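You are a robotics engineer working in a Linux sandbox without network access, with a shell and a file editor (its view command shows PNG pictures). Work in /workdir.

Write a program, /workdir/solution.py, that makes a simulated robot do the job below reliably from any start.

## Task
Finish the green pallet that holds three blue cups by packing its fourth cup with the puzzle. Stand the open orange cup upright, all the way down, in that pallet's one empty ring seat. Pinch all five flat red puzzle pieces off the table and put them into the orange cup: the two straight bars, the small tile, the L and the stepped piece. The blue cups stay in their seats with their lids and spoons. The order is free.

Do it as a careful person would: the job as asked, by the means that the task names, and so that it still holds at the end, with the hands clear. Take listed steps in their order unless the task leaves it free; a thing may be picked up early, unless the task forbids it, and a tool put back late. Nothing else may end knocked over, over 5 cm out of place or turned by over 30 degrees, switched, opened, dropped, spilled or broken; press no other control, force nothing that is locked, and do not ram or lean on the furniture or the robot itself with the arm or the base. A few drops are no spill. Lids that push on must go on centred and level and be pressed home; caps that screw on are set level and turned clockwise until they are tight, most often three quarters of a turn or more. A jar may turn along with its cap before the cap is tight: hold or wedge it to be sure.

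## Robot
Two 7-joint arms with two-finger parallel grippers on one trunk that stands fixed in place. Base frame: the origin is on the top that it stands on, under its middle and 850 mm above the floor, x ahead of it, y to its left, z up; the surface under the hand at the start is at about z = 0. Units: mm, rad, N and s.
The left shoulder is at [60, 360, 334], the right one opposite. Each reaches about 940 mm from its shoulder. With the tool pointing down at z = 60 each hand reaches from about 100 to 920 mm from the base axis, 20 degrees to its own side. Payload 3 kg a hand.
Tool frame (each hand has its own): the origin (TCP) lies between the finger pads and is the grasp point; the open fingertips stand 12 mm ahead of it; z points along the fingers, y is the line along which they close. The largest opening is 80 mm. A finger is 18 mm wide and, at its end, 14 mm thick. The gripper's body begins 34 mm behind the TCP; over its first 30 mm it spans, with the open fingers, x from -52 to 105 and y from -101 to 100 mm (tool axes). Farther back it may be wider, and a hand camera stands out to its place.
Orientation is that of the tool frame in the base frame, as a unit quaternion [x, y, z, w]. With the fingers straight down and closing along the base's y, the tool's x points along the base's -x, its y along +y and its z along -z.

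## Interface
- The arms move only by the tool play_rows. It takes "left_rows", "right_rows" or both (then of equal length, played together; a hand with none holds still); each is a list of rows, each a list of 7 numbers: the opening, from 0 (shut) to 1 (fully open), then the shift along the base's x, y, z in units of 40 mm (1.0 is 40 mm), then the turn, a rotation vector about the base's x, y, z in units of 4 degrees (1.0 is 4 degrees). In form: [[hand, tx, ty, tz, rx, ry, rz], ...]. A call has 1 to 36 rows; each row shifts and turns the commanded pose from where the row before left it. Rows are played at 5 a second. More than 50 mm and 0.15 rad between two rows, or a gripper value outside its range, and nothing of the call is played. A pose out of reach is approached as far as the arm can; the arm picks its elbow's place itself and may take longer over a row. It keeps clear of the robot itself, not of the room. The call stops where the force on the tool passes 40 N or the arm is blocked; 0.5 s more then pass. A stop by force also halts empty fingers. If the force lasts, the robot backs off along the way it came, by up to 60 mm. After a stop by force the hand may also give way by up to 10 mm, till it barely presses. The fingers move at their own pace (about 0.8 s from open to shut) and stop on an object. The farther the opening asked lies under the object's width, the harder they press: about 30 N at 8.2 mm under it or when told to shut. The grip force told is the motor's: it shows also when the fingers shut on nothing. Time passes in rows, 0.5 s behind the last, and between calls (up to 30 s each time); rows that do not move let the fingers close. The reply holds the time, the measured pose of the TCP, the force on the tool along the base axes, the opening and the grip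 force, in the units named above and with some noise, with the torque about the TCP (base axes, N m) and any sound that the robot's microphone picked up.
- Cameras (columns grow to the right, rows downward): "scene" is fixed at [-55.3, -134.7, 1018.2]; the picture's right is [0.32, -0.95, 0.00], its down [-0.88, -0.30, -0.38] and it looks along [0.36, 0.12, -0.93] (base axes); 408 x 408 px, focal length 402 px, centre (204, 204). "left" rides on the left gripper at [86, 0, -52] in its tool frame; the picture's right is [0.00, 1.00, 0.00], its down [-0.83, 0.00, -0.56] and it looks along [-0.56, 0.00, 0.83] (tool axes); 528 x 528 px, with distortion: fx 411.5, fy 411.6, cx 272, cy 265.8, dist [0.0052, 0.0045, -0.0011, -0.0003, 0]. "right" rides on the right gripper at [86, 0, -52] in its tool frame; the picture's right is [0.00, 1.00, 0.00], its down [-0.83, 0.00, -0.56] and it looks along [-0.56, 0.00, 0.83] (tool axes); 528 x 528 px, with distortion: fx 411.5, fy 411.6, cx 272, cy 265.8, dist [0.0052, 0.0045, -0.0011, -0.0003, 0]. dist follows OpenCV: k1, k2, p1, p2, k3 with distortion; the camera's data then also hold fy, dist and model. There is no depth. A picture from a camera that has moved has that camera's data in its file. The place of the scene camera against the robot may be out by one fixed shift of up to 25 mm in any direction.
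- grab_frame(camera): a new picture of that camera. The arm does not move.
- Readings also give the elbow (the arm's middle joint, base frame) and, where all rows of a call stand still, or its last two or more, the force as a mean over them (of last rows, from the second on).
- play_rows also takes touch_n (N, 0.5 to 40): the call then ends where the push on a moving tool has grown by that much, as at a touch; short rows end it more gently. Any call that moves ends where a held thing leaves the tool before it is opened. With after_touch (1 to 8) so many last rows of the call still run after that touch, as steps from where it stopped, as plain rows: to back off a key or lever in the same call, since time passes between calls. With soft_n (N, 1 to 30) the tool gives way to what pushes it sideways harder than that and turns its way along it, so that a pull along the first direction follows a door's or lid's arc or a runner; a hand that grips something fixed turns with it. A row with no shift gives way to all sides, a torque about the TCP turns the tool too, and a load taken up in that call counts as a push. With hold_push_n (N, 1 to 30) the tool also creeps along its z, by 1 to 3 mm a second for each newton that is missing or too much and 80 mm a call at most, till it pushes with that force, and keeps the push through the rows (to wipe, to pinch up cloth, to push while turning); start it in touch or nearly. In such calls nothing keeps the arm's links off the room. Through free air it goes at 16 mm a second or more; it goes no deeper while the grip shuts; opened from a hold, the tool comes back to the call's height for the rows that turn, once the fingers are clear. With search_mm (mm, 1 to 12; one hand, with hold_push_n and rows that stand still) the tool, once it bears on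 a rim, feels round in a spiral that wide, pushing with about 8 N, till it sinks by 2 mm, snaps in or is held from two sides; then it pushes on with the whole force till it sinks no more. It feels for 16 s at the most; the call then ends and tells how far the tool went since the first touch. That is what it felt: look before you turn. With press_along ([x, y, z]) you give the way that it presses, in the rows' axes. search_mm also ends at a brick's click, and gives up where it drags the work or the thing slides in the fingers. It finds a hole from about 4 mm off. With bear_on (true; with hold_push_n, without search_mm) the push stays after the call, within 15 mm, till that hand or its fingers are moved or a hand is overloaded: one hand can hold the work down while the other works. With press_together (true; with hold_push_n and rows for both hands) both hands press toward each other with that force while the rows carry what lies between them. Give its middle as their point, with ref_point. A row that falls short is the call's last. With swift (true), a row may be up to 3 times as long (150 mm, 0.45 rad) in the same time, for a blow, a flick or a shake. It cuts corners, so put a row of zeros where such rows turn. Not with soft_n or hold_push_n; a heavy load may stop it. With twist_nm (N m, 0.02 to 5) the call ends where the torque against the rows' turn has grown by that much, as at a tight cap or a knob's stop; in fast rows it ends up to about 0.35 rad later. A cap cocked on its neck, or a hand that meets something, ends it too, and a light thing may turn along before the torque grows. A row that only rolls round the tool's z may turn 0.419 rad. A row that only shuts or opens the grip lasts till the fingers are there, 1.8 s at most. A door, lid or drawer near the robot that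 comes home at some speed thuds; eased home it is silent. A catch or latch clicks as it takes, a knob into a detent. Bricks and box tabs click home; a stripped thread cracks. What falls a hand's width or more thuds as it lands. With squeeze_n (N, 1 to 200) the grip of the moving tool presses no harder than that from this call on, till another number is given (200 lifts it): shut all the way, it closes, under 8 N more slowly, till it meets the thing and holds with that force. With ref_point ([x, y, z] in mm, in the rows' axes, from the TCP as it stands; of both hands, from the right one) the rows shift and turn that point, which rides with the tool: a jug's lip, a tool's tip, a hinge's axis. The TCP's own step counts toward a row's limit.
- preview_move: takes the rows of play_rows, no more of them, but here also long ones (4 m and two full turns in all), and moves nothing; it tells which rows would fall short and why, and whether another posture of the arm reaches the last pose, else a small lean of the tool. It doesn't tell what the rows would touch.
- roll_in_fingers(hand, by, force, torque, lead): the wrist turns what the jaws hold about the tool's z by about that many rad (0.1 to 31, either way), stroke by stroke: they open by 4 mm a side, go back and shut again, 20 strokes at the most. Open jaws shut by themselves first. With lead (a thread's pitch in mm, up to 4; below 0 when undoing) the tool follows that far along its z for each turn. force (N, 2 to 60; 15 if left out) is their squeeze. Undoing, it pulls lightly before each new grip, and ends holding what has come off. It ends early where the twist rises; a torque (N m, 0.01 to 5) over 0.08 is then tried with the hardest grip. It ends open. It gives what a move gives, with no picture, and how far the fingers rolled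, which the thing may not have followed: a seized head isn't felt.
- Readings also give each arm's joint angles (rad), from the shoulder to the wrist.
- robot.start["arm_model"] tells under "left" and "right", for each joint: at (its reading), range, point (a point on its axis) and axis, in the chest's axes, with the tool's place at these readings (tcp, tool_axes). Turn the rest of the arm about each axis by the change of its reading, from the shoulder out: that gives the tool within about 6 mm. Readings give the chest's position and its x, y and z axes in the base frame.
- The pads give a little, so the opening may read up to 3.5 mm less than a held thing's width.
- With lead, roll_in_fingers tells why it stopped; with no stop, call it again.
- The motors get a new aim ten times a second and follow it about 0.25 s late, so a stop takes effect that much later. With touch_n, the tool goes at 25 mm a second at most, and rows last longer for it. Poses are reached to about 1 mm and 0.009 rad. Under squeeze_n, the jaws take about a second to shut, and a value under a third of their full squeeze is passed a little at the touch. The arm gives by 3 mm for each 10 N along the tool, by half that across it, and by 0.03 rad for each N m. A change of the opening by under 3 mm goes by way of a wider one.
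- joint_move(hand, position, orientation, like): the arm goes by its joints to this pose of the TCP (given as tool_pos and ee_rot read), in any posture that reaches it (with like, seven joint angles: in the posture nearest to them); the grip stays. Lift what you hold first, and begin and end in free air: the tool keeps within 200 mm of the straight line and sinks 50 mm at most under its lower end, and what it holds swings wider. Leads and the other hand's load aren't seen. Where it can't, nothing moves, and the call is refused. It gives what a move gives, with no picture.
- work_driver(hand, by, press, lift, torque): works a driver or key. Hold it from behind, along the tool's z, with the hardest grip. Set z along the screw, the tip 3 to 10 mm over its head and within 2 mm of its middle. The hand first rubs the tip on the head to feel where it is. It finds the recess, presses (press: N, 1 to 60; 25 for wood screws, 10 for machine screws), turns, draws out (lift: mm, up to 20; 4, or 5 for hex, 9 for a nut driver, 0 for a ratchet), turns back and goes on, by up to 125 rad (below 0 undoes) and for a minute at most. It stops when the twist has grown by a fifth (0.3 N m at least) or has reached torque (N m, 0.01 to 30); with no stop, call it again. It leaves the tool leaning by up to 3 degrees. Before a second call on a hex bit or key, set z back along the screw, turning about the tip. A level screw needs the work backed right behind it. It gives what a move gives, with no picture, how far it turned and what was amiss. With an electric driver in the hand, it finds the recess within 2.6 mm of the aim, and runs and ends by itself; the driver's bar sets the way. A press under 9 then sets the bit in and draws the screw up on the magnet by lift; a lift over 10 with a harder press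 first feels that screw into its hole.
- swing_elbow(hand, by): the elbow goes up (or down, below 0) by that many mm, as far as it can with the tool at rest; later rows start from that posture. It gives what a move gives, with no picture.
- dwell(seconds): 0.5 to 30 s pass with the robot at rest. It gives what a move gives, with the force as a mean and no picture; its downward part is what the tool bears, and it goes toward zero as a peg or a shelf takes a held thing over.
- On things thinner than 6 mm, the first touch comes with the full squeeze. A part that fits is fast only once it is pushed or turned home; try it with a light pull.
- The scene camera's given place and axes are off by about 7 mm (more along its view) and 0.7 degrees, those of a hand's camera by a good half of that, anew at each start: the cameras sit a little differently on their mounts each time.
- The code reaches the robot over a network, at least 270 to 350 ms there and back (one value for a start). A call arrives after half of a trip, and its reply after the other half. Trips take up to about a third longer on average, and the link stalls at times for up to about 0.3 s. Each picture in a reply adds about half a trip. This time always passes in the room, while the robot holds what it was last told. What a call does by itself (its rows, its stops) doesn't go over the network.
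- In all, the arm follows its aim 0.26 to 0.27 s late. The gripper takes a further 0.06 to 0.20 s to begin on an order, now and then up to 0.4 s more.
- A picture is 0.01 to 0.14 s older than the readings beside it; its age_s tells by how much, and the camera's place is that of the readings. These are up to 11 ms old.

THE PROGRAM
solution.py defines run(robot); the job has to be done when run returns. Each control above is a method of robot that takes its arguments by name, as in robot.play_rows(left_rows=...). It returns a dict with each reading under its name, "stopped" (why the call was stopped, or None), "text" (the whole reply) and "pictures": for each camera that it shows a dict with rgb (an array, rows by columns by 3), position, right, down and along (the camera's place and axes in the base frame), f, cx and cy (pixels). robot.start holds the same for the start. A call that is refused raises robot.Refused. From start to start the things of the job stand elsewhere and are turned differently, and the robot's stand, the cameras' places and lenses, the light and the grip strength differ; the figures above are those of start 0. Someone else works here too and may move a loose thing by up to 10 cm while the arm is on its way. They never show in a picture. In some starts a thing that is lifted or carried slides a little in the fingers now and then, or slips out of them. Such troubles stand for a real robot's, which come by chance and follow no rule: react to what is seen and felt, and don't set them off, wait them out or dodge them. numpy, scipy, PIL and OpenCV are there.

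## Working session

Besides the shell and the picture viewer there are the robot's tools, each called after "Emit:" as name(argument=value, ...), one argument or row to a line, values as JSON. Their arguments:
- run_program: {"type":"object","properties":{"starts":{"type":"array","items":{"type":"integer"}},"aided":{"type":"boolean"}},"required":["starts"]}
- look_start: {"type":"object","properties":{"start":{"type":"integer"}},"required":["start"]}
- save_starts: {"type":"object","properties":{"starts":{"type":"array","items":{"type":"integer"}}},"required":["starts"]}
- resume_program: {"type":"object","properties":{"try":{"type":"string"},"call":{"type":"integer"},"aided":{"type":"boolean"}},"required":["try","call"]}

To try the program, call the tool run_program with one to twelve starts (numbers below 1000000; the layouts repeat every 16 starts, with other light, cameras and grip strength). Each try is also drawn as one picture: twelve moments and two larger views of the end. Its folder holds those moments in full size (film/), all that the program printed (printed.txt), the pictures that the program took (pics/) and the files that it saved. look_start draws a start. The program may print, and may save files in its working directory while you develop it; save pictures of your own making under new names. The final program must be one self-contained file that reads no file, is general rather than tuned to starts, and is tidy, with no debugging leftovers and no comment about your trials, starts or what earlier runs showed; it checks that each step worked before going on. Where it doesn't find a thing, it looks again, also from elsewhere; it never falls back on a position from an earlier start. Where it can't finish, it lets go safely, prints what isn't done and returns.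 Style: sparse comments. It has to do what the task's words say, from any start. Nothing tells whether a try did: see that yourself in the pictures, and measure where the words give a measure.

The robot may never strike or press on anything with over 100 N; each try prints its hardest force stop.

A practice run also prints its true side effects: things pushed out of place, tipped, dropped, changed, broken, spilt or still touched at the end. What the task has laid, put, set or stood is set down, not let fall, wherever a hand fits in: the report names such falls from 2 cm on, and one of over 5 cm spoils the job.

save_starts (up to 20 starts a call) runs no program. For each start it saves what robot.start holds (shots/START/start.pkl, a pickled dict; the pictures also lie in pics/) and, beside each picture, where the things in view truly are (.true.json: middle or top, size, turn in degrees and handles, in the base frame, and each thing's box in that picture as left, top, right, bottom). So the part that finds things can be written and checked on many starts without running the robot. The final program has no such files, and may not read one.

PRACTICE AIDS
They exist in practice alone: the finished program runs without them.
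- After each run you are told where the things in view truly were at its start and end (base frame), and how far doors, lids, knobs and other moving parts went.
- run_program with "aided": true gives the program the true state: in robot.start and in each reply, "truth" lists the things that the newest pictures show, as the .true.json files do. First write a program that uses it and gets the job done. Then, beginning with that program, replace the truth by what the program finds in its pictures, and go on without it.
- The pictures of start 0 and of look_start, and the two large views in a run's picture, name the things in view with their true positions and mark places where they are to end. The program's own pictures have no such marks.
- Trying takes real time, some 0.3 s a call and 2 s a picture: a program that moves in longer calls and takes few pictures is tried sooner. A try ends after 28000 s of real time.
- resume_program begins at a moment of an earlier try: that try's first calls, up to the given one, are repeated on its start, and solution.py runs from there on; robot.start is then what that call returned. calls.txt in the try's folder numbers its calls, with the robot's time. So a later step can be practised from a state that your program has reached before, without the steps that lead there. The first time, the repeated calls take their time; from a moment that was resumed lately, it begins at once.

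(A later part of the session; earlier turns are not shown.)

```bash
cd /workdir; sed -n 1000,1500p main.py; cat dev.py; cat mk.sh
```

```text
        lean = np.degrees(np.arctan(CUP_TAPER))
        turn = Rotation.from_euler("ZXY", [direction + 90 * side, lean * side, slant], degrees=True).as_matrix()
        return self.arm.pose_at(cup.at(radius * heading(direction) + (CUP_HEIGHT - depth) * UP), cup.axes @ turn @ DOWN)

    def waist_grip(self, cup, side, slant):
        """The pose that takes a fallen cup round its sleeve, from above."""
        across = unit(np.cross(UP, cup.axes[:, 2]))
        along = Rotation.from_rotvec((90 + slant) * across, degrees=True).apply(cup.axes[:, 2])
        axes = np.column_stack([side * np.cross(across, along), side * across, along])
        return self.arm.pose_at(cup.at(WAIST_LEVEL * UP) - 8 * along, axes)

    def awkwardness(self, pose, gap, prisms):
        room = clearance(to_base(pose, hand_points(gap)), prisms)
        strain = max(self.arm.strain(pose), self.arm.strain(shifted(pose, 70 * UP)))
        forearm = np.linspace(self.arm.shoulder, wrist_of(pose), 7)[3:]
        elbow_room = side_distances(forearm, ROBOT_STAND[1:]).min()
        return max(0, 18 - room) + 100 * (room < 2) + 10 * strain + max(0, 120 - elbow_room) / 2

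    def rim_holds(self, foot):
        """The ways to stand the cup on this point."""
        cup, prisms = self.cup, self.obstacles(without=self.cup)
        picks = []
        for grip in itertools.product(range(60, 301, 15), (1, -1), (0, 15, 25, 35, -15, -25, -35) if cup.tilt > 15 else [0]):
            direction, side, slant = grip
            pick = self.rim_pinch(cup, *grip)
            hides_sleeve = abs(wrap(direction - 80 * side)) < 50 or slant > 0
            cost = 5 * hides_sleeve + (slant / 14) ** 2 + (pick[4] / 35) ** 2 + (pick[5] / 20) ** 2 + self.bad_luck(pick)
            if frame(pick)[2, 2] < -0.4:
                picks += [(cost + gap_cost + self.awkwardness(pick, gap, prisms), grip, gap)
                          for gap, gap_cost in ((32, 0), (18, 8))]
        goals = [Cup.standing(foot, loop) for loop in range(0, 360, 15)]
        tall = self.obstacles(without=cup, above=POST_TOP + 1)
        crowding = [max(0, 14 - clearance(goal.at(CUP_POINTS + 25 * UP), tall))
                    + 1.5 * (1 + goal.axes[:, 0] @ self.free_corner(foot)) for goal in goals]
        holds = []
        for cost, grip, gap in sorted(picks)[:30]:
            pick = self.rim_pinch(cup, *grip)
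            puts = [self.rim_pinch(goal, *grip) for goal in goals]
            costs = [cost + extra + self.awkwardness(put, 18, prisms) + abs(pick[3] - put[3]) / 60
                     for put, extra in zip(puts, crowding)]
            holds += [Hold(costs[i], pick, shifted(pick, 30 * cup.axes[:, 2]), puts[i], goals[i], gap, WALL)
                      for i in np.argsort(costs)[:2]]
        return cheapest(holds, 30)

    def waist_holds(self, spot):
        """The ways to lay a fallen cup on this point so that its rim can be pinched."""
        cup, prisms = self.cup, self.obstacles(without=self.cup)
        waist = cup.at(WAIST_LEVEL * UP)
        lying = cup.moved(spot - waist, (LYING_TILT - cup.tilt) * unit(np.cross(UP, cup.axes[:, 2])), waist)
        lying = lying.moved(-lying.at(CUP_POINTS)[:, 2].min() * UP)
        holds = []
        for side, slant, angle in itertools.product((1, -1), (0, -10, -20, -30, 10), range(0, 360, 20)):
            goal = lying.moved(0, angle * UP, spot)
            pick, put = self.waist_grip(cup, side, slant), self.waist_grip(goal, side, slant)
            then = self.arm.pose_at(goal.rim, frame(np.array([0, 0, 0, bearing(goal.axes[:, 2]), 48, 0])))
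            cost = sum(self.awkwardness(pose, FULL_GAP, prisms) for pose in (pick, put, then))
            cost += 30 + (slant / 14) ** 2 + (pick[4] / 25) ** 2 + abs(pick[3] - put[3]) / 60 + self.bad_luck(pick)
            if clearance(to_tool(pick, cup.at(CUP_POINTS)), HAND_PRISMS) > 2:
                holds.append(Hold(cost, pick, shifted(pick, -35 * frame(pick)[:, 2]), put, goal, FULL_GAP, WAIST))
        return cheapest(holds, 30)

    def bad_luck(self, pose):
        return 6 * sum(apart(pose, old) < 12 and np.abs(pose[3:] - old[3:]).max() < 12 for old in self.failed_pinches)

    def carry_path(self, hold, load):
        """A low way for the cup that crosses the pallet only at its free corner."""
        arm, prisms = self.arm, self.obstacles(without=self.cup)
        points = np.vstack([hand_points(hold.width), load])
        for level, out in ((POST_TOP + 13, 90), (POST_TOP + 13, 140), (110, 90), (170, 0)):
            start, end = (shifted(pose, max(30, level - to_base(pose, load)[:, 2].min()) * UP)
                          for pose in (hold.pick, hold.put))
            corner = shifted(end, out * self.free_corner(hold.goal.foot))
            path = [start, *(arm.raised(pose, 0) for pose in between(start, corner, 25, 12)), *between(corner, end, 25, 12)]
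            if all(clearance(to_base(pose, points), prisms) > 8 for pose in path):
                break
        return path

    def hover_over_cup(self, holds):
        """Go to the best hold that the arm can carry through. Returns it as corrected by a last look."""
        arm = self.arm
        for hold in cheapest(holds, 60):
            arm.aim_gap = hold.gap
            way, carry = self.route(hold.hover), self.carry_path(hold, to_tool(hold.pick, self.cup.at(CUP_POINTS)))
            if arm.reaches(way + [hold.entry, hold.pick] + carry + [hold.put]):
                break
        else:
            raise Setback("no way to carry the cup was found")
        arm.move(*way)
        view = arm.look()
        if self.cup.tilt > 0:
            seen = fit_held_cup(view, hold.pick, self.cup)
            if seen and np.linalg.norm(seen.rim - self.cup.rim) > 10:
                raise Setback("the cup has rolled away")
            return hold
        score, rim = fit_rim([view], self.cup.rim, 12)
        if score < 0.3:
            raise Setback("the cup is not where it was")
        offset = rim - self.cup.rim
        self.cup = self.cup.moved(offset)
        return hold._replace(pick=shifted(hold.pick, offset), entry=shifted(hold.entry, offset))

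    def grip_cup(self, hold):
        arm = self.arm
        if not arm.feel(hold.entry, hold.pick, force=2.0):
            arm.set_gap(0)
            if arm.holds() and abs(arm.gap - hold.width) < 7:
                return
            arm.set_gap(hold.gap)
        self.failed_pinches.append(hold.pick)
        arm.play(arm.steps([hold.entry, hold.hover], 15, 8))
        raise Setback("the cup did not come between the fingers")

    def lower_cup(self, hold):
        """Lower the cup onto its goal, allowing for how it hangs, and let go once it is borne."""
        arm, put, goal = self.arm, hold.put, hold.goal
        for _ in range(3):
            now, view = arm.measured(), arm.look()
            if not arm.holds():
                raise Setback("the cup has slipped out")
            seen = fit_held_cup(view, now, goal.carried(put, now))
            held = seen.carried(now, put) if seen else goal
            level = Rotation.align_vectors([goal.axes[:, 2]], [held.axes[:, 2]])[0].as_matrix()
            aim = arm.pose_at(goal.foot + level @ (put[:3] - held.foot), level @ frame(put))
            aim[3] = wrap(aim[3], put[3])
            above = np.r_[aim[:2], max(arm.pose[2], aim[2] + 32), aim[3:]]
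            arm.move(above, step=10)
            touched = arm.feel(shifted(aim, -(9 + goal.tilt / 5) * UP), force=2.5, creep=38 + goal.tilt / 5, creep_step=1.5)
            if touched and arm.holds() and arm.pose[2] - aim[2] < 8 + goal.tilt / 5:
                arm.set_gap(hold.width + 14)
                arm.move(shifted(arm.pose, 70 * UP), step=15)
                return
            arm.move(np.r_[arm.pose[:2], above[2], arm.pose[3:]], step=15)
        raise Setback("the cup did not go all the way down")

    def move_cup(self, holds):
        arm = self.arm
        hold = self.hover_over_cup(holds)
        load = to_tool(hold.pick, self.cup.at(CUP_POINTS))
        path = self.carry_path(hold, load)
        self.grip_cup(hold)
        self.cup = None
        try:
            arm.move(path[0], step=15)
            arm.move(*path[1:], step=25)
            self.lower_cup(hold)
        except Setback:
            if arm.holds():
                self.put_back(hold.pick, hold.width + 14, load)
                arm.play(arm.steps([shifted(arm.pose, (stop - hold.pick)[:3]) for stop in (hold.entry, hold.hover)], 15, 8))
            raise
        self.cup = hold.goal

    def room_on_table(self, points, without):
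        """How far these points are from everything but the bare table."""
        prisms = self.obstacles(without)
        return side_distances(points, prisms[prisms[:, 6] != 0]).min(axis=1)

    def free_spot(self):
        """A clear place on the table, near the cup and in easy reach."""
        spots = np.array([self.arm.shoulder * [1, 1, 0] + radius * heading(azimuth)
                          for radius in range(320, 521, 20) for azimuth in range(-10, 66, 4)])
        detour = np.abs(np.linalg.norm(spots - self.cup.foot, axis=1) - 60)
        return spots[np.argmax(np.minimum(self.room_on_table(spots, self.cup), 85) - 0.1 * detour)]

    def seat_cup(self):
        if self.cup.foot[2] > SEAT_FLOOR - 6 and apart(self.cup.foot, self.seat) < 12 and self.check_seated():
            return
        for _ in range(2):
            if not self.cup.on_its_foot:
                self.look_for_cup()
            if not self.cup.on_its_foot:
                spot = self.free_spot()
                self.move_cup(self.rim_holds(spot) + (self.waist_holds(spot) if self.cup.tilt > 20 else []))
        self.measure_seat()
        self.look_for_cup()
        if not self.cup.on_its_foot:
            raise Setback("the cup does not stand on the table")
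        self.move_cup(self.rim_holds(self.seat))
        if not self.check_seated():
            raise Setback("the cup does not stand right in its seat")

    def check_seated(self):
        target = self.seat + (CUP_HEIGHT + 2) * UP
        views = [self.look_from(target, 230, self.arm.azimuth(target) + yaw, 62) for yaw in (-35, 55)]
        score, rim = fit_rim(views, target, 12, free_height=True)
        self.seated = score > 0.3 and apart(rim, target) < 12 and abs(rim[2] - target[2]) < 3
        if self.seated:
            self.cup = Cup.standing(rim - CUP_HEIGHT * UP, bearing(self.cup.axes[:, 0]))
        return self.seated

    # -- the pieces

    def pinch_options(self, piece):
        """(cost, grip, yaw, pitch, roll, gap) of the ways to pinch a piece, whatever is round it."""
        for grip, flip, skew, pitch, roll, (room, room_cost) in itertools.product(
                piece.shape.grips, (90, -90), (0, 10, -10, 20, -20, 30, -30), (0, 9, -9, 18, -16, 27, -25, 35, 42, 48),
                (0, 4, -4), ((7, 0), (3.5, 3))):
            _, _, direction, width, cost = grip
            if abs(skew) > (30 if width < 20 else 20 if width < 40 else 10) or (roll and width > 35):
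                continue
            yaw = piece.yaw + direction + flip + skew
            easy = self.arm.easy_yaw(np.array(piece[1:4]) + 207 * np.sin(np.radians(pitch)) * heading(yaw))
            yaw = wrap(yaw, easy)
            gap = width / np.cos(np.radians(skew)) + 18 * np.tan(np.radians(abs(skew))) + 2 * room
            cost += room_cost + abs(skew) / 8 + (skew / 14) ** 2 + abs(pitch) / 14 + (pitch / 22) ** 2 + abs(roll) * 1.2
            yield cost + abs(yaw - easy) / 90, grip, yaw, pitch, roll, gap

    def plan_pinches(self, piece):
        """Yield the pinches that fit, the best first."""
        arm, own = self.arm, piece_prisms(piece)
        prisms = self.obstacles(without=piece, above=piece.z + 3.5)
        ready = []
        for number, (cost, grip, yaw, pitch, roll, gap) in enumerate(sorted(self.pinch_options(piece))):
            while ready and ready[0][0] <= cost:
                yield heapq.heappop(ready)[2]
            spot = np.r_[turned(grip[:2], piece.yaw) + (piece.x, piece.y), piece.z]
            pose = pose_with([-9 * np.sin(np.radians(pitch)), 0, 9.5], spot, yaw, pitch, roll)
            fingers = finger_points(gap)
            pose[2] += piece.z - to_base(pose, fingers)[:, 2].min()
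            hover = shifted(pose, -52 * frame(pose)[:, 2] + 12 * np.sin(np.radians(pitch)) * UP)
            strain = max(arm.strain(pose), arm.strain(hover))
            if strain > 1.4:
                continue
            fit = clearance(to_base(pose, fingers), own)
            points = hand_points(gap)
            room = min(clearance(to_base(pose, points), prisms), to_base(pose, HAND_BODY)[:, 2].min() - piece.z)
            if fit < 2 or room < 2:
                continue
            way_out = [(pose + hover) / 2, hover] + [arm.raised(hover, height) for height in (100, 160, 220)]
            room = min(room, *(clearance(to_base(stop, points), prisms) for stop in way_out))
            if room >= 2:
                cost += max(0, 12 - room) ** 2 / 5 + max(0, 4 - fit) + 6 * strain + self.bad_luck(pose)
                heapq.heappush(ready, (cost, number, Pinch(pose, hover, gap, grip[3], piece)))
        yield from (entry[2] for entry in sorted(ready))

    def choose_pinch(self, piece, near):
        refused = []
        for pinch in self.plan_pinches(piece):
            if any(np.abs(pinch.pose[3:] - old[3:]).max() < 6 and apart(pinch.pose, old) < 6 for old in refused):
                continue
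            self.arm.aim_gap = pinch.gap
            way = [pinch.hover] if near and np.abs(pinch.hover - self.arm.pose).max() < 12 else self.route(pinch.hover)
            if self.arm.reaches(way + [pinch.pose]):
                return pinch, way
            refused.append(pinch.pose)
            if len(refused) == 40:
                break
        raise Setback(f"the hand cannot get at the {piece.shape.name}")

    def hover_over_piece(self, index):
        for attempt in range(4):
            piece = self.pieces[index]
            pinch, way = self.choose_pinch(piece, attempt > 0)
            self.arm.move(*way)
            view = self.arm.look()
            blot_out([view], "red", self.cup.at(circle(RIM_OUTER, CUP_HEIGHT)))
            score, seen = fit_piece([view], np.array([piece.x, piece.y, piece.z + THICKNESS / 2]), reach=25)
            if score < 0.6:
                raise Setback(f"the {piece.shape.name} is not where it was")
            self.pieces[index] = seen
            if np.linalg.norm(piece_corners(seen)[:, None] - piece_corners(piece), axis=2).min(axis=1).max() < 4:
                offset = np.array([seen.x - piece.x, seen.y - piece.y, 0])
                return pinch._replace(pose=shifted(pinch.pose, offset), hover=shifted(pinch.hover, offset),
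                                      piece=piece._replace(x=seen.x, y=seen.y))
        raise Setback(f"the {piece.shape.name} does not stay in its place")

    def pick_piece(self, pinch):
        """Returns the pose at which the piece was taken."""
        arm = self.arm
        touched = arm.feel(shifted(pinch.pose, 8 * UP), shifted(pinch.pose, 3.5 * UP), creep=3)
        if not touched:
            depth = 1.5 if pinch.piece.z == 0 else -3.5
            touched = arm.feel(shifted(arm.pose, (pinch.pose[2] + depth - arm.measured()[2]) * UP), creep=9)
        if arm.pose[2] > pinch.pose[2] + 3.5:
            raise Setback("the fingers touched something above the piece's foot")
        arm.set_gap(0, rise=1.0 if touched else 0.0)
        if abs(arm.gap + 1 - pinch.width) > 4:
            arm.set_gap(pinch.gap)
            raise Setback("the piece is not squarely between the fingers")
        taken = arm.pose
        arm.move(shifted(taken, 8 * UP), pinch.hover, step=15)
        return taken

    def held_piece(self, view, piece, taken):
        """The corners, in the tool's frame, of the piece that this view shows between the fingers."""
        middle = np.array([piece.x, piece.y, piece.z + THICKNESS / 2])
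        score, _, (x, y, yaw) = locate([view.carried(self.arm.measured(), taken)], "red", [piece.shape.pattern],
                                       middle, 16, int(piece.yaw) + np.arange(-36, 37, 6))
        return to_tool(taken, piece_corners(piece._replace(x=x, y=y, yaw=yaw))) if score > 0.25 else None

    def release_point(self, load, gap, margin):
        """The point of the tool to bring to the middle of the rim, so that the open fingers are deepest in the cup."""
        points = np.vstack([load, finger_points(gap)])
        is_load = np.arange(len(points)) < len(load)
        line = np.arange(-30, 30.1, 0.75)
        middles = np.array(list(itertools.product(line, line)))
        radii = np.linalg.norm(points[:, None, :2] - middles, axis=2) + 1.5 * is_load[:, None]
        for depth in range(20, -18, -1):
            below = points[:, 2] + depth
            room = (RIM_INNER - CUP_TAPER * np.maximum(below, 0)[:, None] - radii)[is_load | (below > -4)].min(axis=0)
            if room.max() > margin:
                break
        return np.r_[middles[np.argmax(room)], -depth]

    def release_yaw(self, point, gap):
        arm, rim, prisms = self.arm, self.cup.rim, self.obstacles(without=self.cup)
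        easy = arm.easy_yaw(rim)
        now = easy + arm.pose[3] - arm.easy_yaw(arm.pose)
        return min(easy + np.arange(-110, 111, 10), key=lambda yaw: abs(yaw - now) / 40 + max(
            0, 14 - clearance(to_base(pose_with(point, rim, yaw), hand_points(gap)), prisms)))

    def put_in_cup(self, pinch, taken):
        arm, rim = self.arm, self.cup.rim
        load = to_tool(taken, piece_corners(pinch.piece))
        gap = max(arm.gap, pinch.width) + 4
        point = self.release_point(load, gap, 4.5)
        yaw = self.release_yaw(point, gap)
        above = pose_with(point * [1, 1, 0], rim + 62 * UP, yaw)
        arm.move(*self.route(above, load), step=35)
        for margin in (4.5, 7.0, 12.0):
            view = arm.look()
            score, rim = fit_rim([view], rim, 6)
            if score < 0.25:
                self.seated = False
                raise Setback("the cup is not where it was")
            seen = self.held_piece(view, pinch.piece, taken)
            pose = pose_with(self.release_point(load if seen is None else seen, gap, margin), rim, yaw)
            touched = arm.feel(np.r_[pose[:2], rim[2] + 40, pose[3:]], pose, force=2.5)
            if not arm.holds():
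                raise Setback("the piece slipped out over the cup")
            if not touched:
                break
            arm.move(np.r_[arm.pose[:2], above[2:]], step=15)
        else:
            raise Setback("the piece does not pass the cup's rim")
        arm.set_gap(gap)
        arm.move(np.r_[arm.pose[:2], above[2:]], step=15)
        if self.held_piece(arm.look(), pinch.piece, taken) is not None:
            arm.set_gap(gap + 15)
        self.packed += 1

    def pack_piece(self):
        self.arm.untwist()
        pinch = self.hover_over_piece(-1)
        try:
            self.put_in_cup(pinch, self.pick_piece(pinch))
        except Setback:
            self.failed_pinches.append(pinch.pose)
            if self.arm.holds():
                self.put_back(pinch.pose, pinch.gap, to_tool(pinch.pose, piece_corners(pinch.piece)))
            self.arm.withdraw()
            raise

    def red_patch(self, piece):
        """Points on the top of all that is red about a piece."""
        top = np.array([piece.x, piece.y, piece.z + THICKNESS])
        views = [self.look_from(top, 350, self.arm.azimuth(top) + yaw, elevation)
                 for yaw, elevation in ((-30, 64), (15, 88), (60, 64))]
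        blot_out(views, "red", self.cup.at(circle(RIM_OUTER, CUP_HEIGHT)))
        rows, columns = np.nonzero(cv2.erode(chart(views, "red", top, 40, 1.0), np.ones((3, 3))) > 0.3)
        return top + np.c_[columns - 40, rows - 40, np.zeros(len(rows))]

    def drag_options(self, piece, patch):
        """(cost, pose, shift) of the ways to press on an end of a patch and draw it toward the bare table."""
        tips = [(pitch, x) for pitch in (0, 8, -8, 15, -15) for x in (0, 6, -6)] + [(28, -8), (-25, 8), (42, -8)]
        for direction in range(0, 360, 20):
            along, shift = patch @ heading(direction), 60 * heading(direction)
            spot = patch[along > along.max() - 9].mean(axis=0)
            room = self.room_on_table(spot + np.outer([0.3, 0.6, 1], shift), piece)
            crowding = np.maximum([20, 35, 70] - room, 0).sum() / 4
            for turn, (pitch, x) in itertools.product(range(-120, 121, 15), tips):
                pose = pose_with([x, 0, 12], spot, self.arm.easy_yaw(spot) + turn, pitch)
                yield crowding + abs(pitch) / 8 + abs(x) / 3 + abs(turn) / 90 + self.bad_luck(pose), pose, shift

    def drag_piece(self, piece):
        """Draw a piece that cannot be pinched out into the open, with the shut fingertips."""
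        arm, patch = self.arm, self.red_patch(piece)
        if len(patch) < 30 or piece.z > 60:
            raise Setback("no piece to draw out is in sight")
        prisms, points = self.obstacles(without=piece, above=piece.z + THICKNESS + 1), hand_points(0)
        arm.aim_gap = 0
        for _, pose, shift in sorted(self.drag_options(piece, patch), key=lambda option: option[0]):
            hover, end = shifted(pose, -52 * frame(pose)[:, 2] + 8 * UP), shifted(pose, shift)
            stops = [pose, hover, arm.raised(hover, 160), (pose + end) / 2, end]
            if all(arm.strain(stop) < 1.2 and clearance(to_base(stop, points), prisms) > 2 for stop in stops):
                if arm.reaches(self.route(hover) + [pose, end]):
                    break
        else:
            raise Setback("the fingertips cannot get at the piece")
        self.failed_pinches.append(pose)
        arm.move(*self.route(hover))
        if arm.feel(shifted(pose, 8 * UP), shifted(pose, -4 * UP), creep=12):
            arm.play(arm.steps([shifted(arm.pose, shift)], 2, 8), hold_push_n=5, press_along=[0, 0, -1], touch_n=12)
        arm.withdraw()

    def pack_pieces(self):
        """Pack the pieces that are known, those that lie most freely first."""
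        self.pieces.sort(key=lambda piece: clearance(piece_corners(piece), self.obstacles(without=piece, above=1), 150))
        while self.pieces and self.seated:
            piece = self.pieces[-1]
            tries = sum(apart(piece[1:], spot) < 20 for spot in self.trouble_spots)
            self.trouble_spots.append(piece[1:3])
            try:
                if tries and tries % 2 == 0:
                    self.drag_piece(piece)
                else:
                    self.pack_piece()
                    self.trouble_spots.pop()
            except Setback as setback:
                print("Setback:", setback)
            self.pieces.pop()

    # -- the whole

    def put_back(self, pose, gap, load):
        """Set what the hand holds down where it was taken."""
        arm = self.arm
        arm.play(arm.steps(self.route(shifted(pose, 45 * UP), load), 25, 8))
        if arm.holds():
            arm.feel(shifted(arm.pose, (pose[2] - 3 - arm.pose[2]) * UP), force=2.5, creep=24, creep_step=1.2)
        arm.set_gap(gap)

    def park_left_arm(self):
        left = Arm(self.robot, "left")
        left.play(left.steps([shifted(left.pose, 60 * UP), np.array([260.0, 380, 790, 0, 0, 0])], 45, 8))

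    def work(self):
        self.park_left_arm()
        wide, idle = False, 0
        while idle < PATIENCE:
            self.survey(wide)
            if self.seated and not self.pieces and (self.packed >= PIECE_COUNT or wide) and self.check_seated():
                break
            packed = self.packed
            wide = self.cup is None or self.seat is None or self.packed + len(self.pieces) < PIECE_COUNT
            try:
                if not self.seated and self.cup and self.seat is not None:
                    self.seat_cup()
                self.pack_pieces()
            except (Setback, self.robot.Refused) as setback:
                print("Setback:", setback)
            idle = 0 if packed < self.packed <= PIECE_COUNT else idle + 1
        self.arm.rise()

    def report(self):
        if not self.seated:
            print("Not done: the orange cup does not stand in its seat.")
        if self.packed < PIECE_COUNT:
            print(f"Not done: only {self.packed} of {PIECE_COUNT} red pieces were seen going into the cup.")
        elif self.seated:
            print("Done: the cup is seated and holds the five red pieces.")


def run(robot):
    job = Job(robot)
    job.work()
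    job.report()


# ======================= development wrapper (never in the final file)
import time as _time, traceback as _tb
np.set_printoptions(precision=2, suppress=True, linewidth=200)
_T0 = _time.time()
_N = [0, 0.0]
def LOG(*a):
    with open('log.txt', 'a') as f:
        print('[%3d %5.0fs %4.0fr]' % (_N[0], _N[1], _time.time() - _T0), *a, file=f)
def _short(v):
    if isinstance(v, Piece): return 'Piece(%s %.1f %.1f %.1f yaw %.1f)' % (v.shape.name, v.x, v.y, v.z, v.yaw)
    if isinstance(v, Cup): return 'Cup(%s axis %s loop %s tilt %.1f)' % (v.foot.round(1), v.axes[:, 2], v.axes[:, 0], v.tilt)
    if isinstance(v, Pinch): return 'Pinch(%s gap %.1f w %.1f)' % (v.pose, v.gap, v.width)
    if isinstance(v, Hold): return 'Hold(%.0f %s -> %s gap %.0f w %.0f)' % (v.cost, v.pick.round(), v.put.round(), v.gap, v.width)
    if isinstance(v, (View, Job, Arm)): return ''
    if isinstance(v, (float, np.floating)): return '%.2f' % v
    if isinstance(v, np.ndarray): return str(v) if v.size < 13 else 'arr%s' % (v.shape,)
    if isinstance(v, (list, tuple)): return '(' + ', '.join(_short(x) for x in list(v)[:8]) + ')'
    return str(v)[:80]
def _trace(owner, name, args=False):
    f = owner[name] if isinstance(owner, dict) else getattr(owner, name)
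    def g(*a, **k):
        t = _time.process_time()
        if not isinstance(owner, dict): LOG('>>', name)
        try:
            r = f(*a, **k)
        except Setback as e:
            LOG('!!', name, e); raise
        LOG('  ', name, _short([x for x in a if isinstance(x, str)]), '->', _short(r), 'cpu %.1f' % (_time.process_time() - t))
        return r
    if isinstance(owner, dict): owner[name] = g
    else: setattr(owner, name, g)
for _n in 'locate fit_mount flat_things fit_piece fit_rim find_standing_cup fit_held_cup find_fallen_cup orange_spots'.split():
    if _n in globals(): _trace(globals(), _n)
for _n in 'survey measure_seat hover_over_cup seat_cup check_seated choose_pinch pick_piece release_point held_piece put_in_cup put_back lower_cup move_cup grip_cup free_spot red_patch drag_piece'.split():
    if hasattr(Job, _n): _trace(Job, _n)
class _Robot:
    def __init__(s, r):
        s._r = r; s.start = r.start; s.Refused = r.Refused
    def __getattr__(s, name):
        f = getattr(s._r, name)
        def g(**k):
            r = f(**k); _N[0] += 1; _N[1] = r.get('time_s', _N[1])
            if name == 'play_rows':
                h = 'right' if 'right_rows' in k else 'left'
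                a = Rotation.from_matrix(Rotation.from_quat(r[h + '_ee_rot']).as_matrix() @ DOWN).as_euler('ZYX', degrees=True)
                heard = [l for l in r['text'].split('\n') if 'heard' in l]
                LOG('play', h[0], len(k[h + '_rows']), {x: y for x, y in k.items() if 'rows' not in x} or '', np.array(r[h + '_tool_pos']), a.round(1), 'F', r[h + '_contact_force'], 'gap', r[h + '_finger_gap'], 'q', np.array(r[h + '_joint angles']), ('STOP ' + str(r['stopped'])[:150]) if r['stopped'] else '', *heard)
            elif name == 'preview_move':
                LOG('preview', r['text'][:200])
            elif name == 'grab_frame':
                LOG('grab', k['camera'])
            else:
                LOG(name, r.get('right_joint angles'), r.get('right_tool_pos'), r['stopped'])
            return r
        return g
class _Over(Exception): pass
_run = run
def run(robot):
    try:
        _run(_Robot(robot))
    except _Over:
        pass
    except Exception:
        LOG(_tb.format_exc()); print(_tb.format_exc()[-600:])
    LOG('END cpu', _time.process_time())
#!/bin/bash
cat "$@" > /workdir/solution.py
```

```bash
cd /workdir; sed -n 232,275p runs/022_start407/log.txt | cut -c1-240; echo ------; grep -n -B8 -A3 '!! pick_piece' runs/022_start411/log.txt | cut -c1-240
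```

```text
[105   262s  411r] joint_move [1.002, 0.538, -0.026, 1.309, 0.016, 1.293, 0.077] [455.3, 233.3, 330.8] None
[105   262s  411r] >> choose_pinch
[106   262s  412r] preview every row is in reach
[106   262s  412r]    choose_pinch () -> (Pinch([ 210.97 -325.61   14.99   30.22   35.      0.  ] gap 45.0 w 31.0), ([455.3  233.3  330.8   51.54  -0.05   0.1 ], [444.35 196.27 314.31  50.02   2.45   0.1 ], [433.39 159.24 297.83  48.5    4.
[107   268s  417r] play r 18  [ 237.  -309.6   63.2] [30.  35.2 -0.2] F [0.2, 0.4, 0.7] gap 45.0 q [ 0.6   0.01 -0.26  2.97 -0.15  0.77 -0.04] 
[108   268s  419r] grab right
[108   268s  421r]    locate (red) -> (0.93, 2, [ 198.35 -332.94   29.98]) cpu 1.2
[108   268s  421r]    fit_piece () -> (0.93, Piece(L 198.4 -332.9 0.0 yaw 30.0)) cpu 1.2
[108   268s  421r] >> pick_piece
[109   274s  426r] play r 19 {'touch_n': 3.0} [ 211.1 -325.1   20.8] [30.  35.2 -0.2] F [-0.6, -0.4, -0.4] gap 45.0 q [ 0.65  0.2  -0.29  3.01 -0.09  0.55 -0.08] 
[110   276s  428r] play r 6 {'touch_n': 3.0} [ 210.6 -325.1   16.2] [30.  35.2 -0.2] F [-0.2, 0.7, 0.2] gap 45.0 q [ 0.65  0.22 -0.28  3.01 -0.08  0.53 -0.09] 
[111   278s  430r] play r 3 {'squeeze_n': 25.0} [ 210.6 -325.1   16.2] [30.1 35.3 -0.2] F [-0.6, -0.8, 0.0] gap 30.1 q [ 0.65  0.22 -0.28  3.01 -0.08  0.53 -0.09] 
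[112   279s  432r] play r 6  [ 210.5 -325.5   20.8] [30.1 35.3 -0.2] F [-0.7, 0.5, -0.9] gap 30.1 q [ 0.65  0.2  -0.29  3.01 -0.1   0.55 -0.08] 
[113   281s  434r] play r 3  [ 210.6 -325.5   20.7] [30.1 35.3 -0.2] F [0.5, 0.2, -0.1] gap 30.1 q [ 0.65  0.2  -0.29  3.01 -0.1   0.55 -0.08] 
[113   281s  434r] !! pick_piece a move ended early (None)
[113   281s  434r] >> put_back
[114   286s  444r] play r 12  [ 211.3 -325.4   61.2] [30.6 34.8  0.4] F [1.2, 0.3, -0.9] gap 30.3 q [ 2.22  0.88 -1.34  2.98  1.03  1.16 -0.89] 
[115   292s  453r] play r 28 {'touch_n': 2.5} [ 212.5 -324.5   16.1] [30.6 34.8  0.4] F [0.1, 0.5, 0.6] gap 30.3 q [ 2.01  0.91 -1.07  2.9   1.19  1.07 -0.96] STOP stopped in row 27 (right hand): the force on the tool changed by as much as 
[116   294s  455r] play r 3 {'squeeze_n': 25.0} [ 212.6 -325.6   16.1] [30.6 34.8  0.4] F [0.0, 0.1, -0.1] gap 45.6 q [ 2.01  0.91 -1.07  2.9   1.19  1.07 -0.96] 
[116   294s  455r]    put_back () -> None cpu 0.0
[117   295s  457r] play r 4  [ 238.9 -309.4   60.7] [30.6 34.7  0.5] F [-0.8, -0.3, 0.9] gap 45.6 q [ 2.13  0.89 -1.32  2.88  0.99  1.18 -0.88] 
[117   295s  457r] >> survey
[118   298s  459r] play r 7  [ 303.5 -285.3  331.1] [30.6 34.5  0.4] F [0.2, 0.6, 0.3] gap 45.6 q [ 2.3   1.05 -2.14  2.52  0.37  1.83 -0.88] 
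[119   299s  460r] play r 1  [ 303.6 -285.3  330.8] [30.6 34.8  0.4] F [0.8, 0.0, 0.0] gap 45.6 q [ 2.3   1.04 -2.14  2.52  0.37  1.84 -0.88] 
[120   303s  464r] joint_move [0.504, -0.51, -0.12, 2.545, -0.119, 1.709, -0.094] [303.9, -284.9, 330.7] None
[121   306s  467r] play r 8  [272.9 -55.8 448.1] [54.9 34.4 -0.1] F [-0.6, -0.3, 0.2] gap 80.2 q [ 0.74 -0.19  0.2   1.95  0.02  1.98 -0.03] 
[122   306s  468r] grab right
[123   309s  471r] play r 12  [213.3 110.2 426.9] [72.  10.1  0.2] F [0.3, 0.8, 0.5] gap 80.2 q [ 0.87 -0.1   0.37  1.91  0.04  1.51 -0.03] 
[124   309s  473r] grab right
[125   312s  475r] play r 7  [355.8  -7.1 439.8] [50.2 16.3  0.1] F [0.0, 0.9, -0.3] gap 80.2 q [ 0.68 -0.13  0.18  1.9   0.02  1.66 -0.02] 
[126   312s  477r] grab right
[127   314s  479r] play r 5  [425.7  70.1 397.6] [50.2  0.3 -0.1] F [0.2, -0.4, 0.8] gap 80.2 q [ 0.67  0.02  0.2   1.88 -0.    1.25 -0.01] 
[128   316s  480r] play r 3  [425.6  70.1 397.6] [50.2  0.3 -0. ] F [0.0, 0.2, -0.7] gap 80.2 q [ 0.67  0.01  0.2   1.88 -0.    1.25 -0.01] 
[129   316s  481r] grab right
[130   319s  483r] play r 9  [ 514.5 -176.8  430. ] [21.8 11.9 -0.2] F [-0.7, 0.6, 0.1] gap 80.2 q [ 0.42 -0.09 -0.03  1.88 -0.01  1.55  0.01] 
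[131   319s  485r] grab right
[132   322s  487r] play r 10  [ 426.  -292.2  447.5] [ 9.8 34.1 -0.1] F [-0.5, 0.6, 0.3] gap 80.2 q [ 0.4  -0.19 -0.2   1.95 -0.02  1.98  0.04] 
[133   324s  488r] play r 3  [ 426.  -292.1  447.5] [ 9.9 34.1 -0.1] F [-0.7, 0.0, -1.3] gap 80.2 q [ 0.4  -0.19 -0.2   1.95 -0.02  1.98  0.04] 
[134   324s  489r] grab right
[135   327s  491r] play r 10  [ 546.7 -402.8  430.3] [-4.9 12.3 -0.2] F [-0.6, 0.1, -0.7] gap 80.2 q [ 0.26 -0.09 -0.33  1.88 -0.03  1.56  0.02] 
[136   327s  492r] grab right
[137   330s  494r] play r 8  [ 490.4 -627.8  436.4] [-32.2  14.4   0.2] F [0.6, 0.9, 0.6] gap 80.2 q [ 0.01 -0.01 -0.56  1.77 -0.    1.63  0.01] 
[138   330s  496r] grab right
[139   332s  498r] play r 6  [ 380.5 -546.9  449.7] [-30.1  34.3   0.1] F [0.5, 0.0, 0.9] gap 80.2 q [ 0.02 -0.22 -0.5   1.94 -0.05  1.99  0.09] 
------
224-[103   264s  401r] preview every row is in reach
225-[103   264s  401r]    choose_pinch () -> (Pinch([ 672.03 -659.62    4.      3.95    0.      0.  ] gap 56.0 w 42.0), ([453.67 121.68 186.   105.69   0.09   0.05], [465.16  80.56 184.63 100.33   0.09   0.04], [476.66  39.43 183.26  94.98 
226-[104   272s  407r] play r 24  [ 671.4 -662.5   56.7] [ 3.9 -0.   0.1] F [0.2, 0.1, -0.4] gap 56.2 q [-0.27  0.79 -0.21  1.65  0.23  0.72 -0.66] 
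227-[105   272s  409r] grab right
228-[105   272s  410r]    locate (red) -> (0.90, 4, [ 664.22 -660.15  273.42]) cpu 1.2
229-[105   272s  410r]    fit_piece () -> (0.90, Piece(stepped piece 664.2 -660.1 -8.0 yaw 273.4)) cpu 1.2
230-[105   272s  410r] >> pick_piece
231-[106   277s  415r] play r 18 {'touch_n': 3.0} [ 673.4 -658.4   12.7] [ 3.9 -0.1  0.1] F [0.0, -0.8, 0.6] gap 56.2 q [-0.28  0.89 -0.19  1.61  0.24  0.67 -0.66] STOP stopped in row 13 (right hand): the force on the tool changed by as muc
232:[106   277s  415r] !! pick_piece the fingers touched something above the piece's foot
233-[107   279s  417r] play r 4  [ 672.5 -657.6   66.5] [ 4.  -0.   0.1] F [0.1, -0.6, -0.6] gap 56.2 q [-0.27  0.77 -0.21  1.66  0.22  0.73 -0.65] 
234-[107   279s  417r] >> survey
235-[108   281s  419r] play r 6  [ 672.4 -657.   332.5] [ 3.9 -0.1  0.1] F [-0.3, 0.4, -0.1] gap 56.2 q [-0.24  0.43 -0.26  1.5   0.11  1.24 -0.58] 
--
303-[142   360s  532r]    choose_pinch () -> (Pinch([ 671.19 -659.16    7.02   -5.9   -16.      0.  ] gap 59.8 w 42.0), ([454.76 120.64 185.68 165.71  -0.1   -0.03], [465.41  79.68 184.33 156.68  -0.93  -0.03], [476.05  38.71 182.97 147.65 
304-[143   371s  538r] play r 36  [ 640.7 -598.3  160.8] [  7.9 -14.8   0. ] F [-0.2, 0.1, 0.4] gap 59.6 q [ 0.01  0.43 -0.41  2.06  0.59  0.53 -0.98] 
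305-[144   373s  539r] play r 7  [ 657.6 -659.5   51.3] [ -6.1 -16.   -0.1] F [0.4, -0.5, -0.3] gap 59.6 q [-0.13  0.75 -0.32  1.86  0.81  0.39 -0.96] 
306-[145   373s  540r] grab right
307-[145   373s  543r]    locate (red) -> (0.89, 4, [ 662.72 -659.9   273.61]) cpu 1.2
308-[145   373s  543r]    fit_piece () -> (0.89, Piece(stepped piece 662.7 -659.9 -7.0 yaw 273.6)) cpu 1.2
309-[145   373s  543r] >> pick_piece
310-[146   380s  547r] play r 16 {'touch_n': 3.0} [ 667.7 -659.2   11.2] [ -6.1 -16.   -0.1] F [0.4, 0.6, 1.0] gap 59.6 q [-0.17  0.86 -0.27  1.77  0.83  0.36 -0.97] STOP stopped in row 16 (right hand): the force on the tool changed by as m
311:[146   380s  547r] !! pick_piece the fingers touched something above the piece's foot
312-[147   381s  548r] play r 4  [ 652.6 -657.5   64.9] [ -6.1 -16.   -0.1] F [-0.1, 0.2, -0.4] gap 59.6 q [-0.13  0.71 -0.33  1.89  0.78  0.39 -0.95] 
313-[147   381s  548r] >> survey
314-[148   384s  551r] play r 6  [ 652.1 -658.3  328.3] [ -6.1 -15.9   0. ] F [1.1, -0.2, -1.2] gap 59.6 q [ 0.06  0.27 -0.59  1.85  0.34  0.83 -0.59] 
```

```bash
cd /workdir; grep -n -E 'choose_pinch \(|!!|>> drag|fit_piece \(\)|>> survey|put_in_cup \(' runs/022_start411/log.txt | cut -c1-200 | sed -n 1,80p; ls runs/022_start411 runs/022_start411/pics | head -40; cat tl.py
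```

```text
3:[  2     7s    7r] >> survey
42:[ 27    54s   95r]    fit_piece () -> (0.90, Piece(L 509.3 -157.9 0.0 yaw 4.2)) cpu 1.2
44:[ 27    54s  100r]    fit_piece () -> (0.86, Piece(tile 255.7 -285.3 0.0 yaw 259.1)) cpu 1.1
46:[ 27    54s  105r]    fit_piece () -> (0.91, Piece(bar 420.7 -249.0 0.0 yaw 311.0)) cpu 1.0
48:[ 27    54s  108r]    fit_piece () -> (0.91, Piece(bar 556.7 -374.1 0.0 yaw 304.2)) cpu 1.0
50:[ 27    54s  112r]    fit_piece () -> (0.85, Piece(stepped piece 665.0 -660.1 -8.0 yaw 274.0)) cpu 1.0
53:[ 27    54s  117r]    fit_piece () -> (0.68, Piece(tile 271.1 -198.0 0.0 yaw 90.0)) cpu 1.1
55:[ 27    54s  122r]    fit_piece () -> (0.13, Piece(tile 519.5 -538.8 72.0 yaw 232.6)) cpu 1.1
108:[ 53   132s  231r]    choose_pinch () -> (Pinch([ 499.94 -167.12   12.      4.15    0.      0.  ] gap 28.0 w 14.0), ([460.87  94.16 265.65 105.64   6.27   0.02], [465.76  61.5  244.95  92.95   5.4
112:[ 55   140s  239r]    fit_piece () -> (0.92, Piece(L 509.0 -158.5 0.0 yaw 3.7)) cpu 1.1
137:[ 65   166s  271r]    put_in_cup () -> None cpu 0.6
140:[ 66   166s  271r]    choose_pinch () -> (Pinch([ 420.65 -249.02   12.    130.99    0.      0.  ] gap 31.0 w 17.0), ([443.55 113.64 185.84  35.67   0.12   0.09], [441.01  73.34 176.3   46.26   0.1
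144:[ 68   172s  279r]    fit_piece () -> (0.92, Piece(bar 420.6 -248.9 0.0 yaw 310.8)) cpu 1.4
169:[ 78   199s  316r]    put_in_cup () -> None cpu 0.6
172:[ 79   199s  317r]    choose_pinch () -> (Pinch([ 556.74 -374.08   12.    -55.76    0.      0.  ] gap 31.0 w 17.0), ([455.51 121.83 185.56 165.76   0.01   0.05], [463.94  80.51 178.43 147.3    0.0
178:[ 83   212s  332r]    fit_piece () -> (0.92, Piece(bar 555.8 -374.2 0.0 yaw 304.4)) cpu 1.2
189:[ 88   227s  348r] !! put_in_cup a move ended early (stopped in row 11 (right hand): the held thing left the tool; the commanded pose is now the measured one)
193:[ 90   228s  351r]    choose_pinch () -> (Pinch([ 255.96 -284.05   14.99   79.11   35.      0.  ] gap 38.0 w 24.0), ([ 523.18 -223.01  182.28  -43.5    -0.17   -0.43], [ 488.86 -224.54  170.52  -2
197:[ 92   235s  360r]    fit_piece () -> (0.88, Piece(tile 255.7 -285.6 0.0 yaw 259.0)) cpu 1.2
222:[102   264s  398r]    put_in_cup () -> None cpu 0.8
225:[103   264s  401r]    choose_pinch () -> (Pinch([ 672.03 -659.62    4.      3.95    0.      0.  ] gap 56.0 w 42.0), ([453.67 121.68 186.   105.69   0.09   0.05], [465.16  80.56 184.63 100.33   0.0
229:[105   272s  410r]    fit_piece () -> (0.90, Piece(stepped piece 664.2 -660.1 -8.0 yaw 273.4)) cpu 1.2
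232:[106   277s  415r] !! pick_piece the fingers touched something above the piece's foot
234:[107   279s  417r] >> survey
259:[127   314s  469r]    fit_piece () -> (0.85, Piece(stepped piece 664.4 -659.7 -7.0 yaw 274.1)) cpu 0.9
261:[127   314s  470r]    fit_piece () -> (0.91, Piece(bar 540.0 -312.0 0.0 yaw 305.3)) cpu 1.0
264:[127   314s  472r]    fit_piece () -> (0.86, Piece(tile 271.0 -197.8 0.0 yaw 90.0)) cpu 1.0
266:[127   314s  474r]    fit_piece () -> (0.19, Piece(bar 517.5 -537.6 73.0 yaw 211.2)) cpu 1.0
270:[128   314s  480r]    choose_pinch () -> (Pinch([ 540.03 -312.04   12.    125.32    0.      0.  ] gap 31.0 w 17.0), ([273.15 -56.3  449.46  54.97  34.17  -0.04], [295.39 -77.62 420.34  60.83  31.3
275:[131   331s  491r]    fit_piece () -> (0.92, Piece(bar 540.1 -312.3 0.0 yaw 305.3)) cpu 1.2
300:[141   360s  528r]    put_in_cup () -> None cpu 0.7
303:[142   360s  532r]    choose_pinch () -> (Pinch([ 671.19 -659.16    7.02   -5.9   -16.      0.  ] gap 59.8 w 42.0), ([454.76 120.64 185.68 165.71  -0.1   -0.03], [465.41  79.68 184.33 156.68  -0.9
308:[145   373s  543r]    fit_piece () -> (0.89, Piece(stepped piece 662.7 -659.9 -7.0 yaw 273.6)) cpu 1.2
311:[146   380s  547r] !! pick_piece the fingers touched something above the piece's foot
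313:[147   381s  548r] >> survey
337:[166   415s  594r]    fit_piece () -> (0.86, Piece(stepped piece 664.9 -660.1 -8.0 yaw 274.2)) cpu 0.9
340:[166   415s  595r]    fit_piece () -> (0.85, Piece(tile 271.3 -198.5 0.0 yaw 89.9)) cpu 0.9
342:[166   415s  596r]    fit_piece () -> (0.17, Piece(bar 515.7 -535.0 80.0 yaw 207.9)) cpu 1.0
344:[166   415s  597r]    fit_piece () -> (0.11, Piece(bar 513.5 -581.7 85.0 yaw 326.4)) cpu 0.9
346:[166   415s  597r] >> drag_piece
361:[177   465s  644r] >> survey
386:[197   498s  685r]    fit_piece () -> (0.87, Piece(stepped piece 658.3 -719.0 -8.0 yaw 275.4)) cpu 1.0
389:[197   498s  686r]    fit_piece () -> (0.86, Piece(tile 271.1 -197.7 0.0 yaw 90.1)) cpu 1.0
391:[197   498s  687r]    fit_piece () -> (0.18, Piece(bar 517.4 -535.7 79.0 yaw 205.6)) cpu 0.9
393:[197   498s  688r]    fit_piece () -> (0.11, Piece(tile 528.1 -571.5 0.0 yaw 304.6)) cpu 0.9
397:[198   498s  702r]    choose_pinch () -> (Pinch([ 665.59 -718.33    6.19   -4.62   18.      0.  ] gap 59.8 w 42.0), ([272.11 -56.22 448.5   54.9   34.17  -0.06], [293.66 -91.14 433.32  51.77  33.3
401:[200   516s  712r]    fit_piece () -> (0.91, Piece(stepped piece 656.9 -719.2 -8.0 yaw 273.6)) cpu 1.2
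427:[211   548s  758r]    put_in_cup () -> None cpu 1.2
428:[211   548s  758r] >> survey
454:[231   582s  800r]    fit_piece () -> (0.86, Piece(tile 271.1 -197.8 0.0 yaw 90.0)) cpu 0.9
456:[231   582s  801r]    fit_piece () -> (0.19, Piece(bar 517.8 -538.3 73.0 yaw 205.8)) cpu 0.9
458:[231   582s  802r]    fit_piece () -> (0.09, Piece(L 549.9 -577.4 0.0 yaw 242.0)) cpu 0.9
runs/022_start411:
calls.txt
film
film.png
log.txt
pics
printed.txt
solution.py

runs/022_start411/pics:
000_left.json
000_left.png
000_right.json
000_right.png
000_scene.json
000_scene.png
006_right.json
006_right.png
009_right.json
009_right.png
011_right.json
011_right.png
014_right.json
014_right.png
016_right.json
016_right.png
019_right.json
019_right.png
021_right.json
021_right.png
024_right.json
024_right.png
026_right.json
026_right.png
029_right.json
029_right.png
032_right.json
032_right.png
034_right.json
034_right.png
import re,glob,cv2,numpy as np,time
exec(open('/workdir/main.py').read())
from geo import load
np.set_printoptions(precision=2,suppress=True,linewidth=200)
def run_views(run):
    """{call: (file, view, pose)} with the logged mount"""
    L=open(f'/workdir/runs/{run}/log.txt').read().split('\n')
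    m=[l for l in L if 'fit_mount' in l]
    mount=np.array(re.search(r'-> \[([^\]]*)\]',m[0]).group(1).split(),float) if m else np.zeros(6)
    fs=[f for f in sorted(glob.glob(f'/workdir/runs/{run}/pics/*right.png')) if '/000_' not in f]
    out={};i=0;gap=80;pose=None
    for l in L:
        if 'play r' in l:
            gap=float(re.search(r'gap ([\d.\-]+)',l).group(1))
            g=re.findall(r'\[([-\d. ]+)\]',l); pose=np.array(g[0].split()+g[1].split(),float)
        if 'grab right' in l:
            out[int(l[1:4])]=(fs[i],gap,mount,pose); i+=1
    return out,L
def view(e): return View(load(e[0]),e[1],e[2])
```

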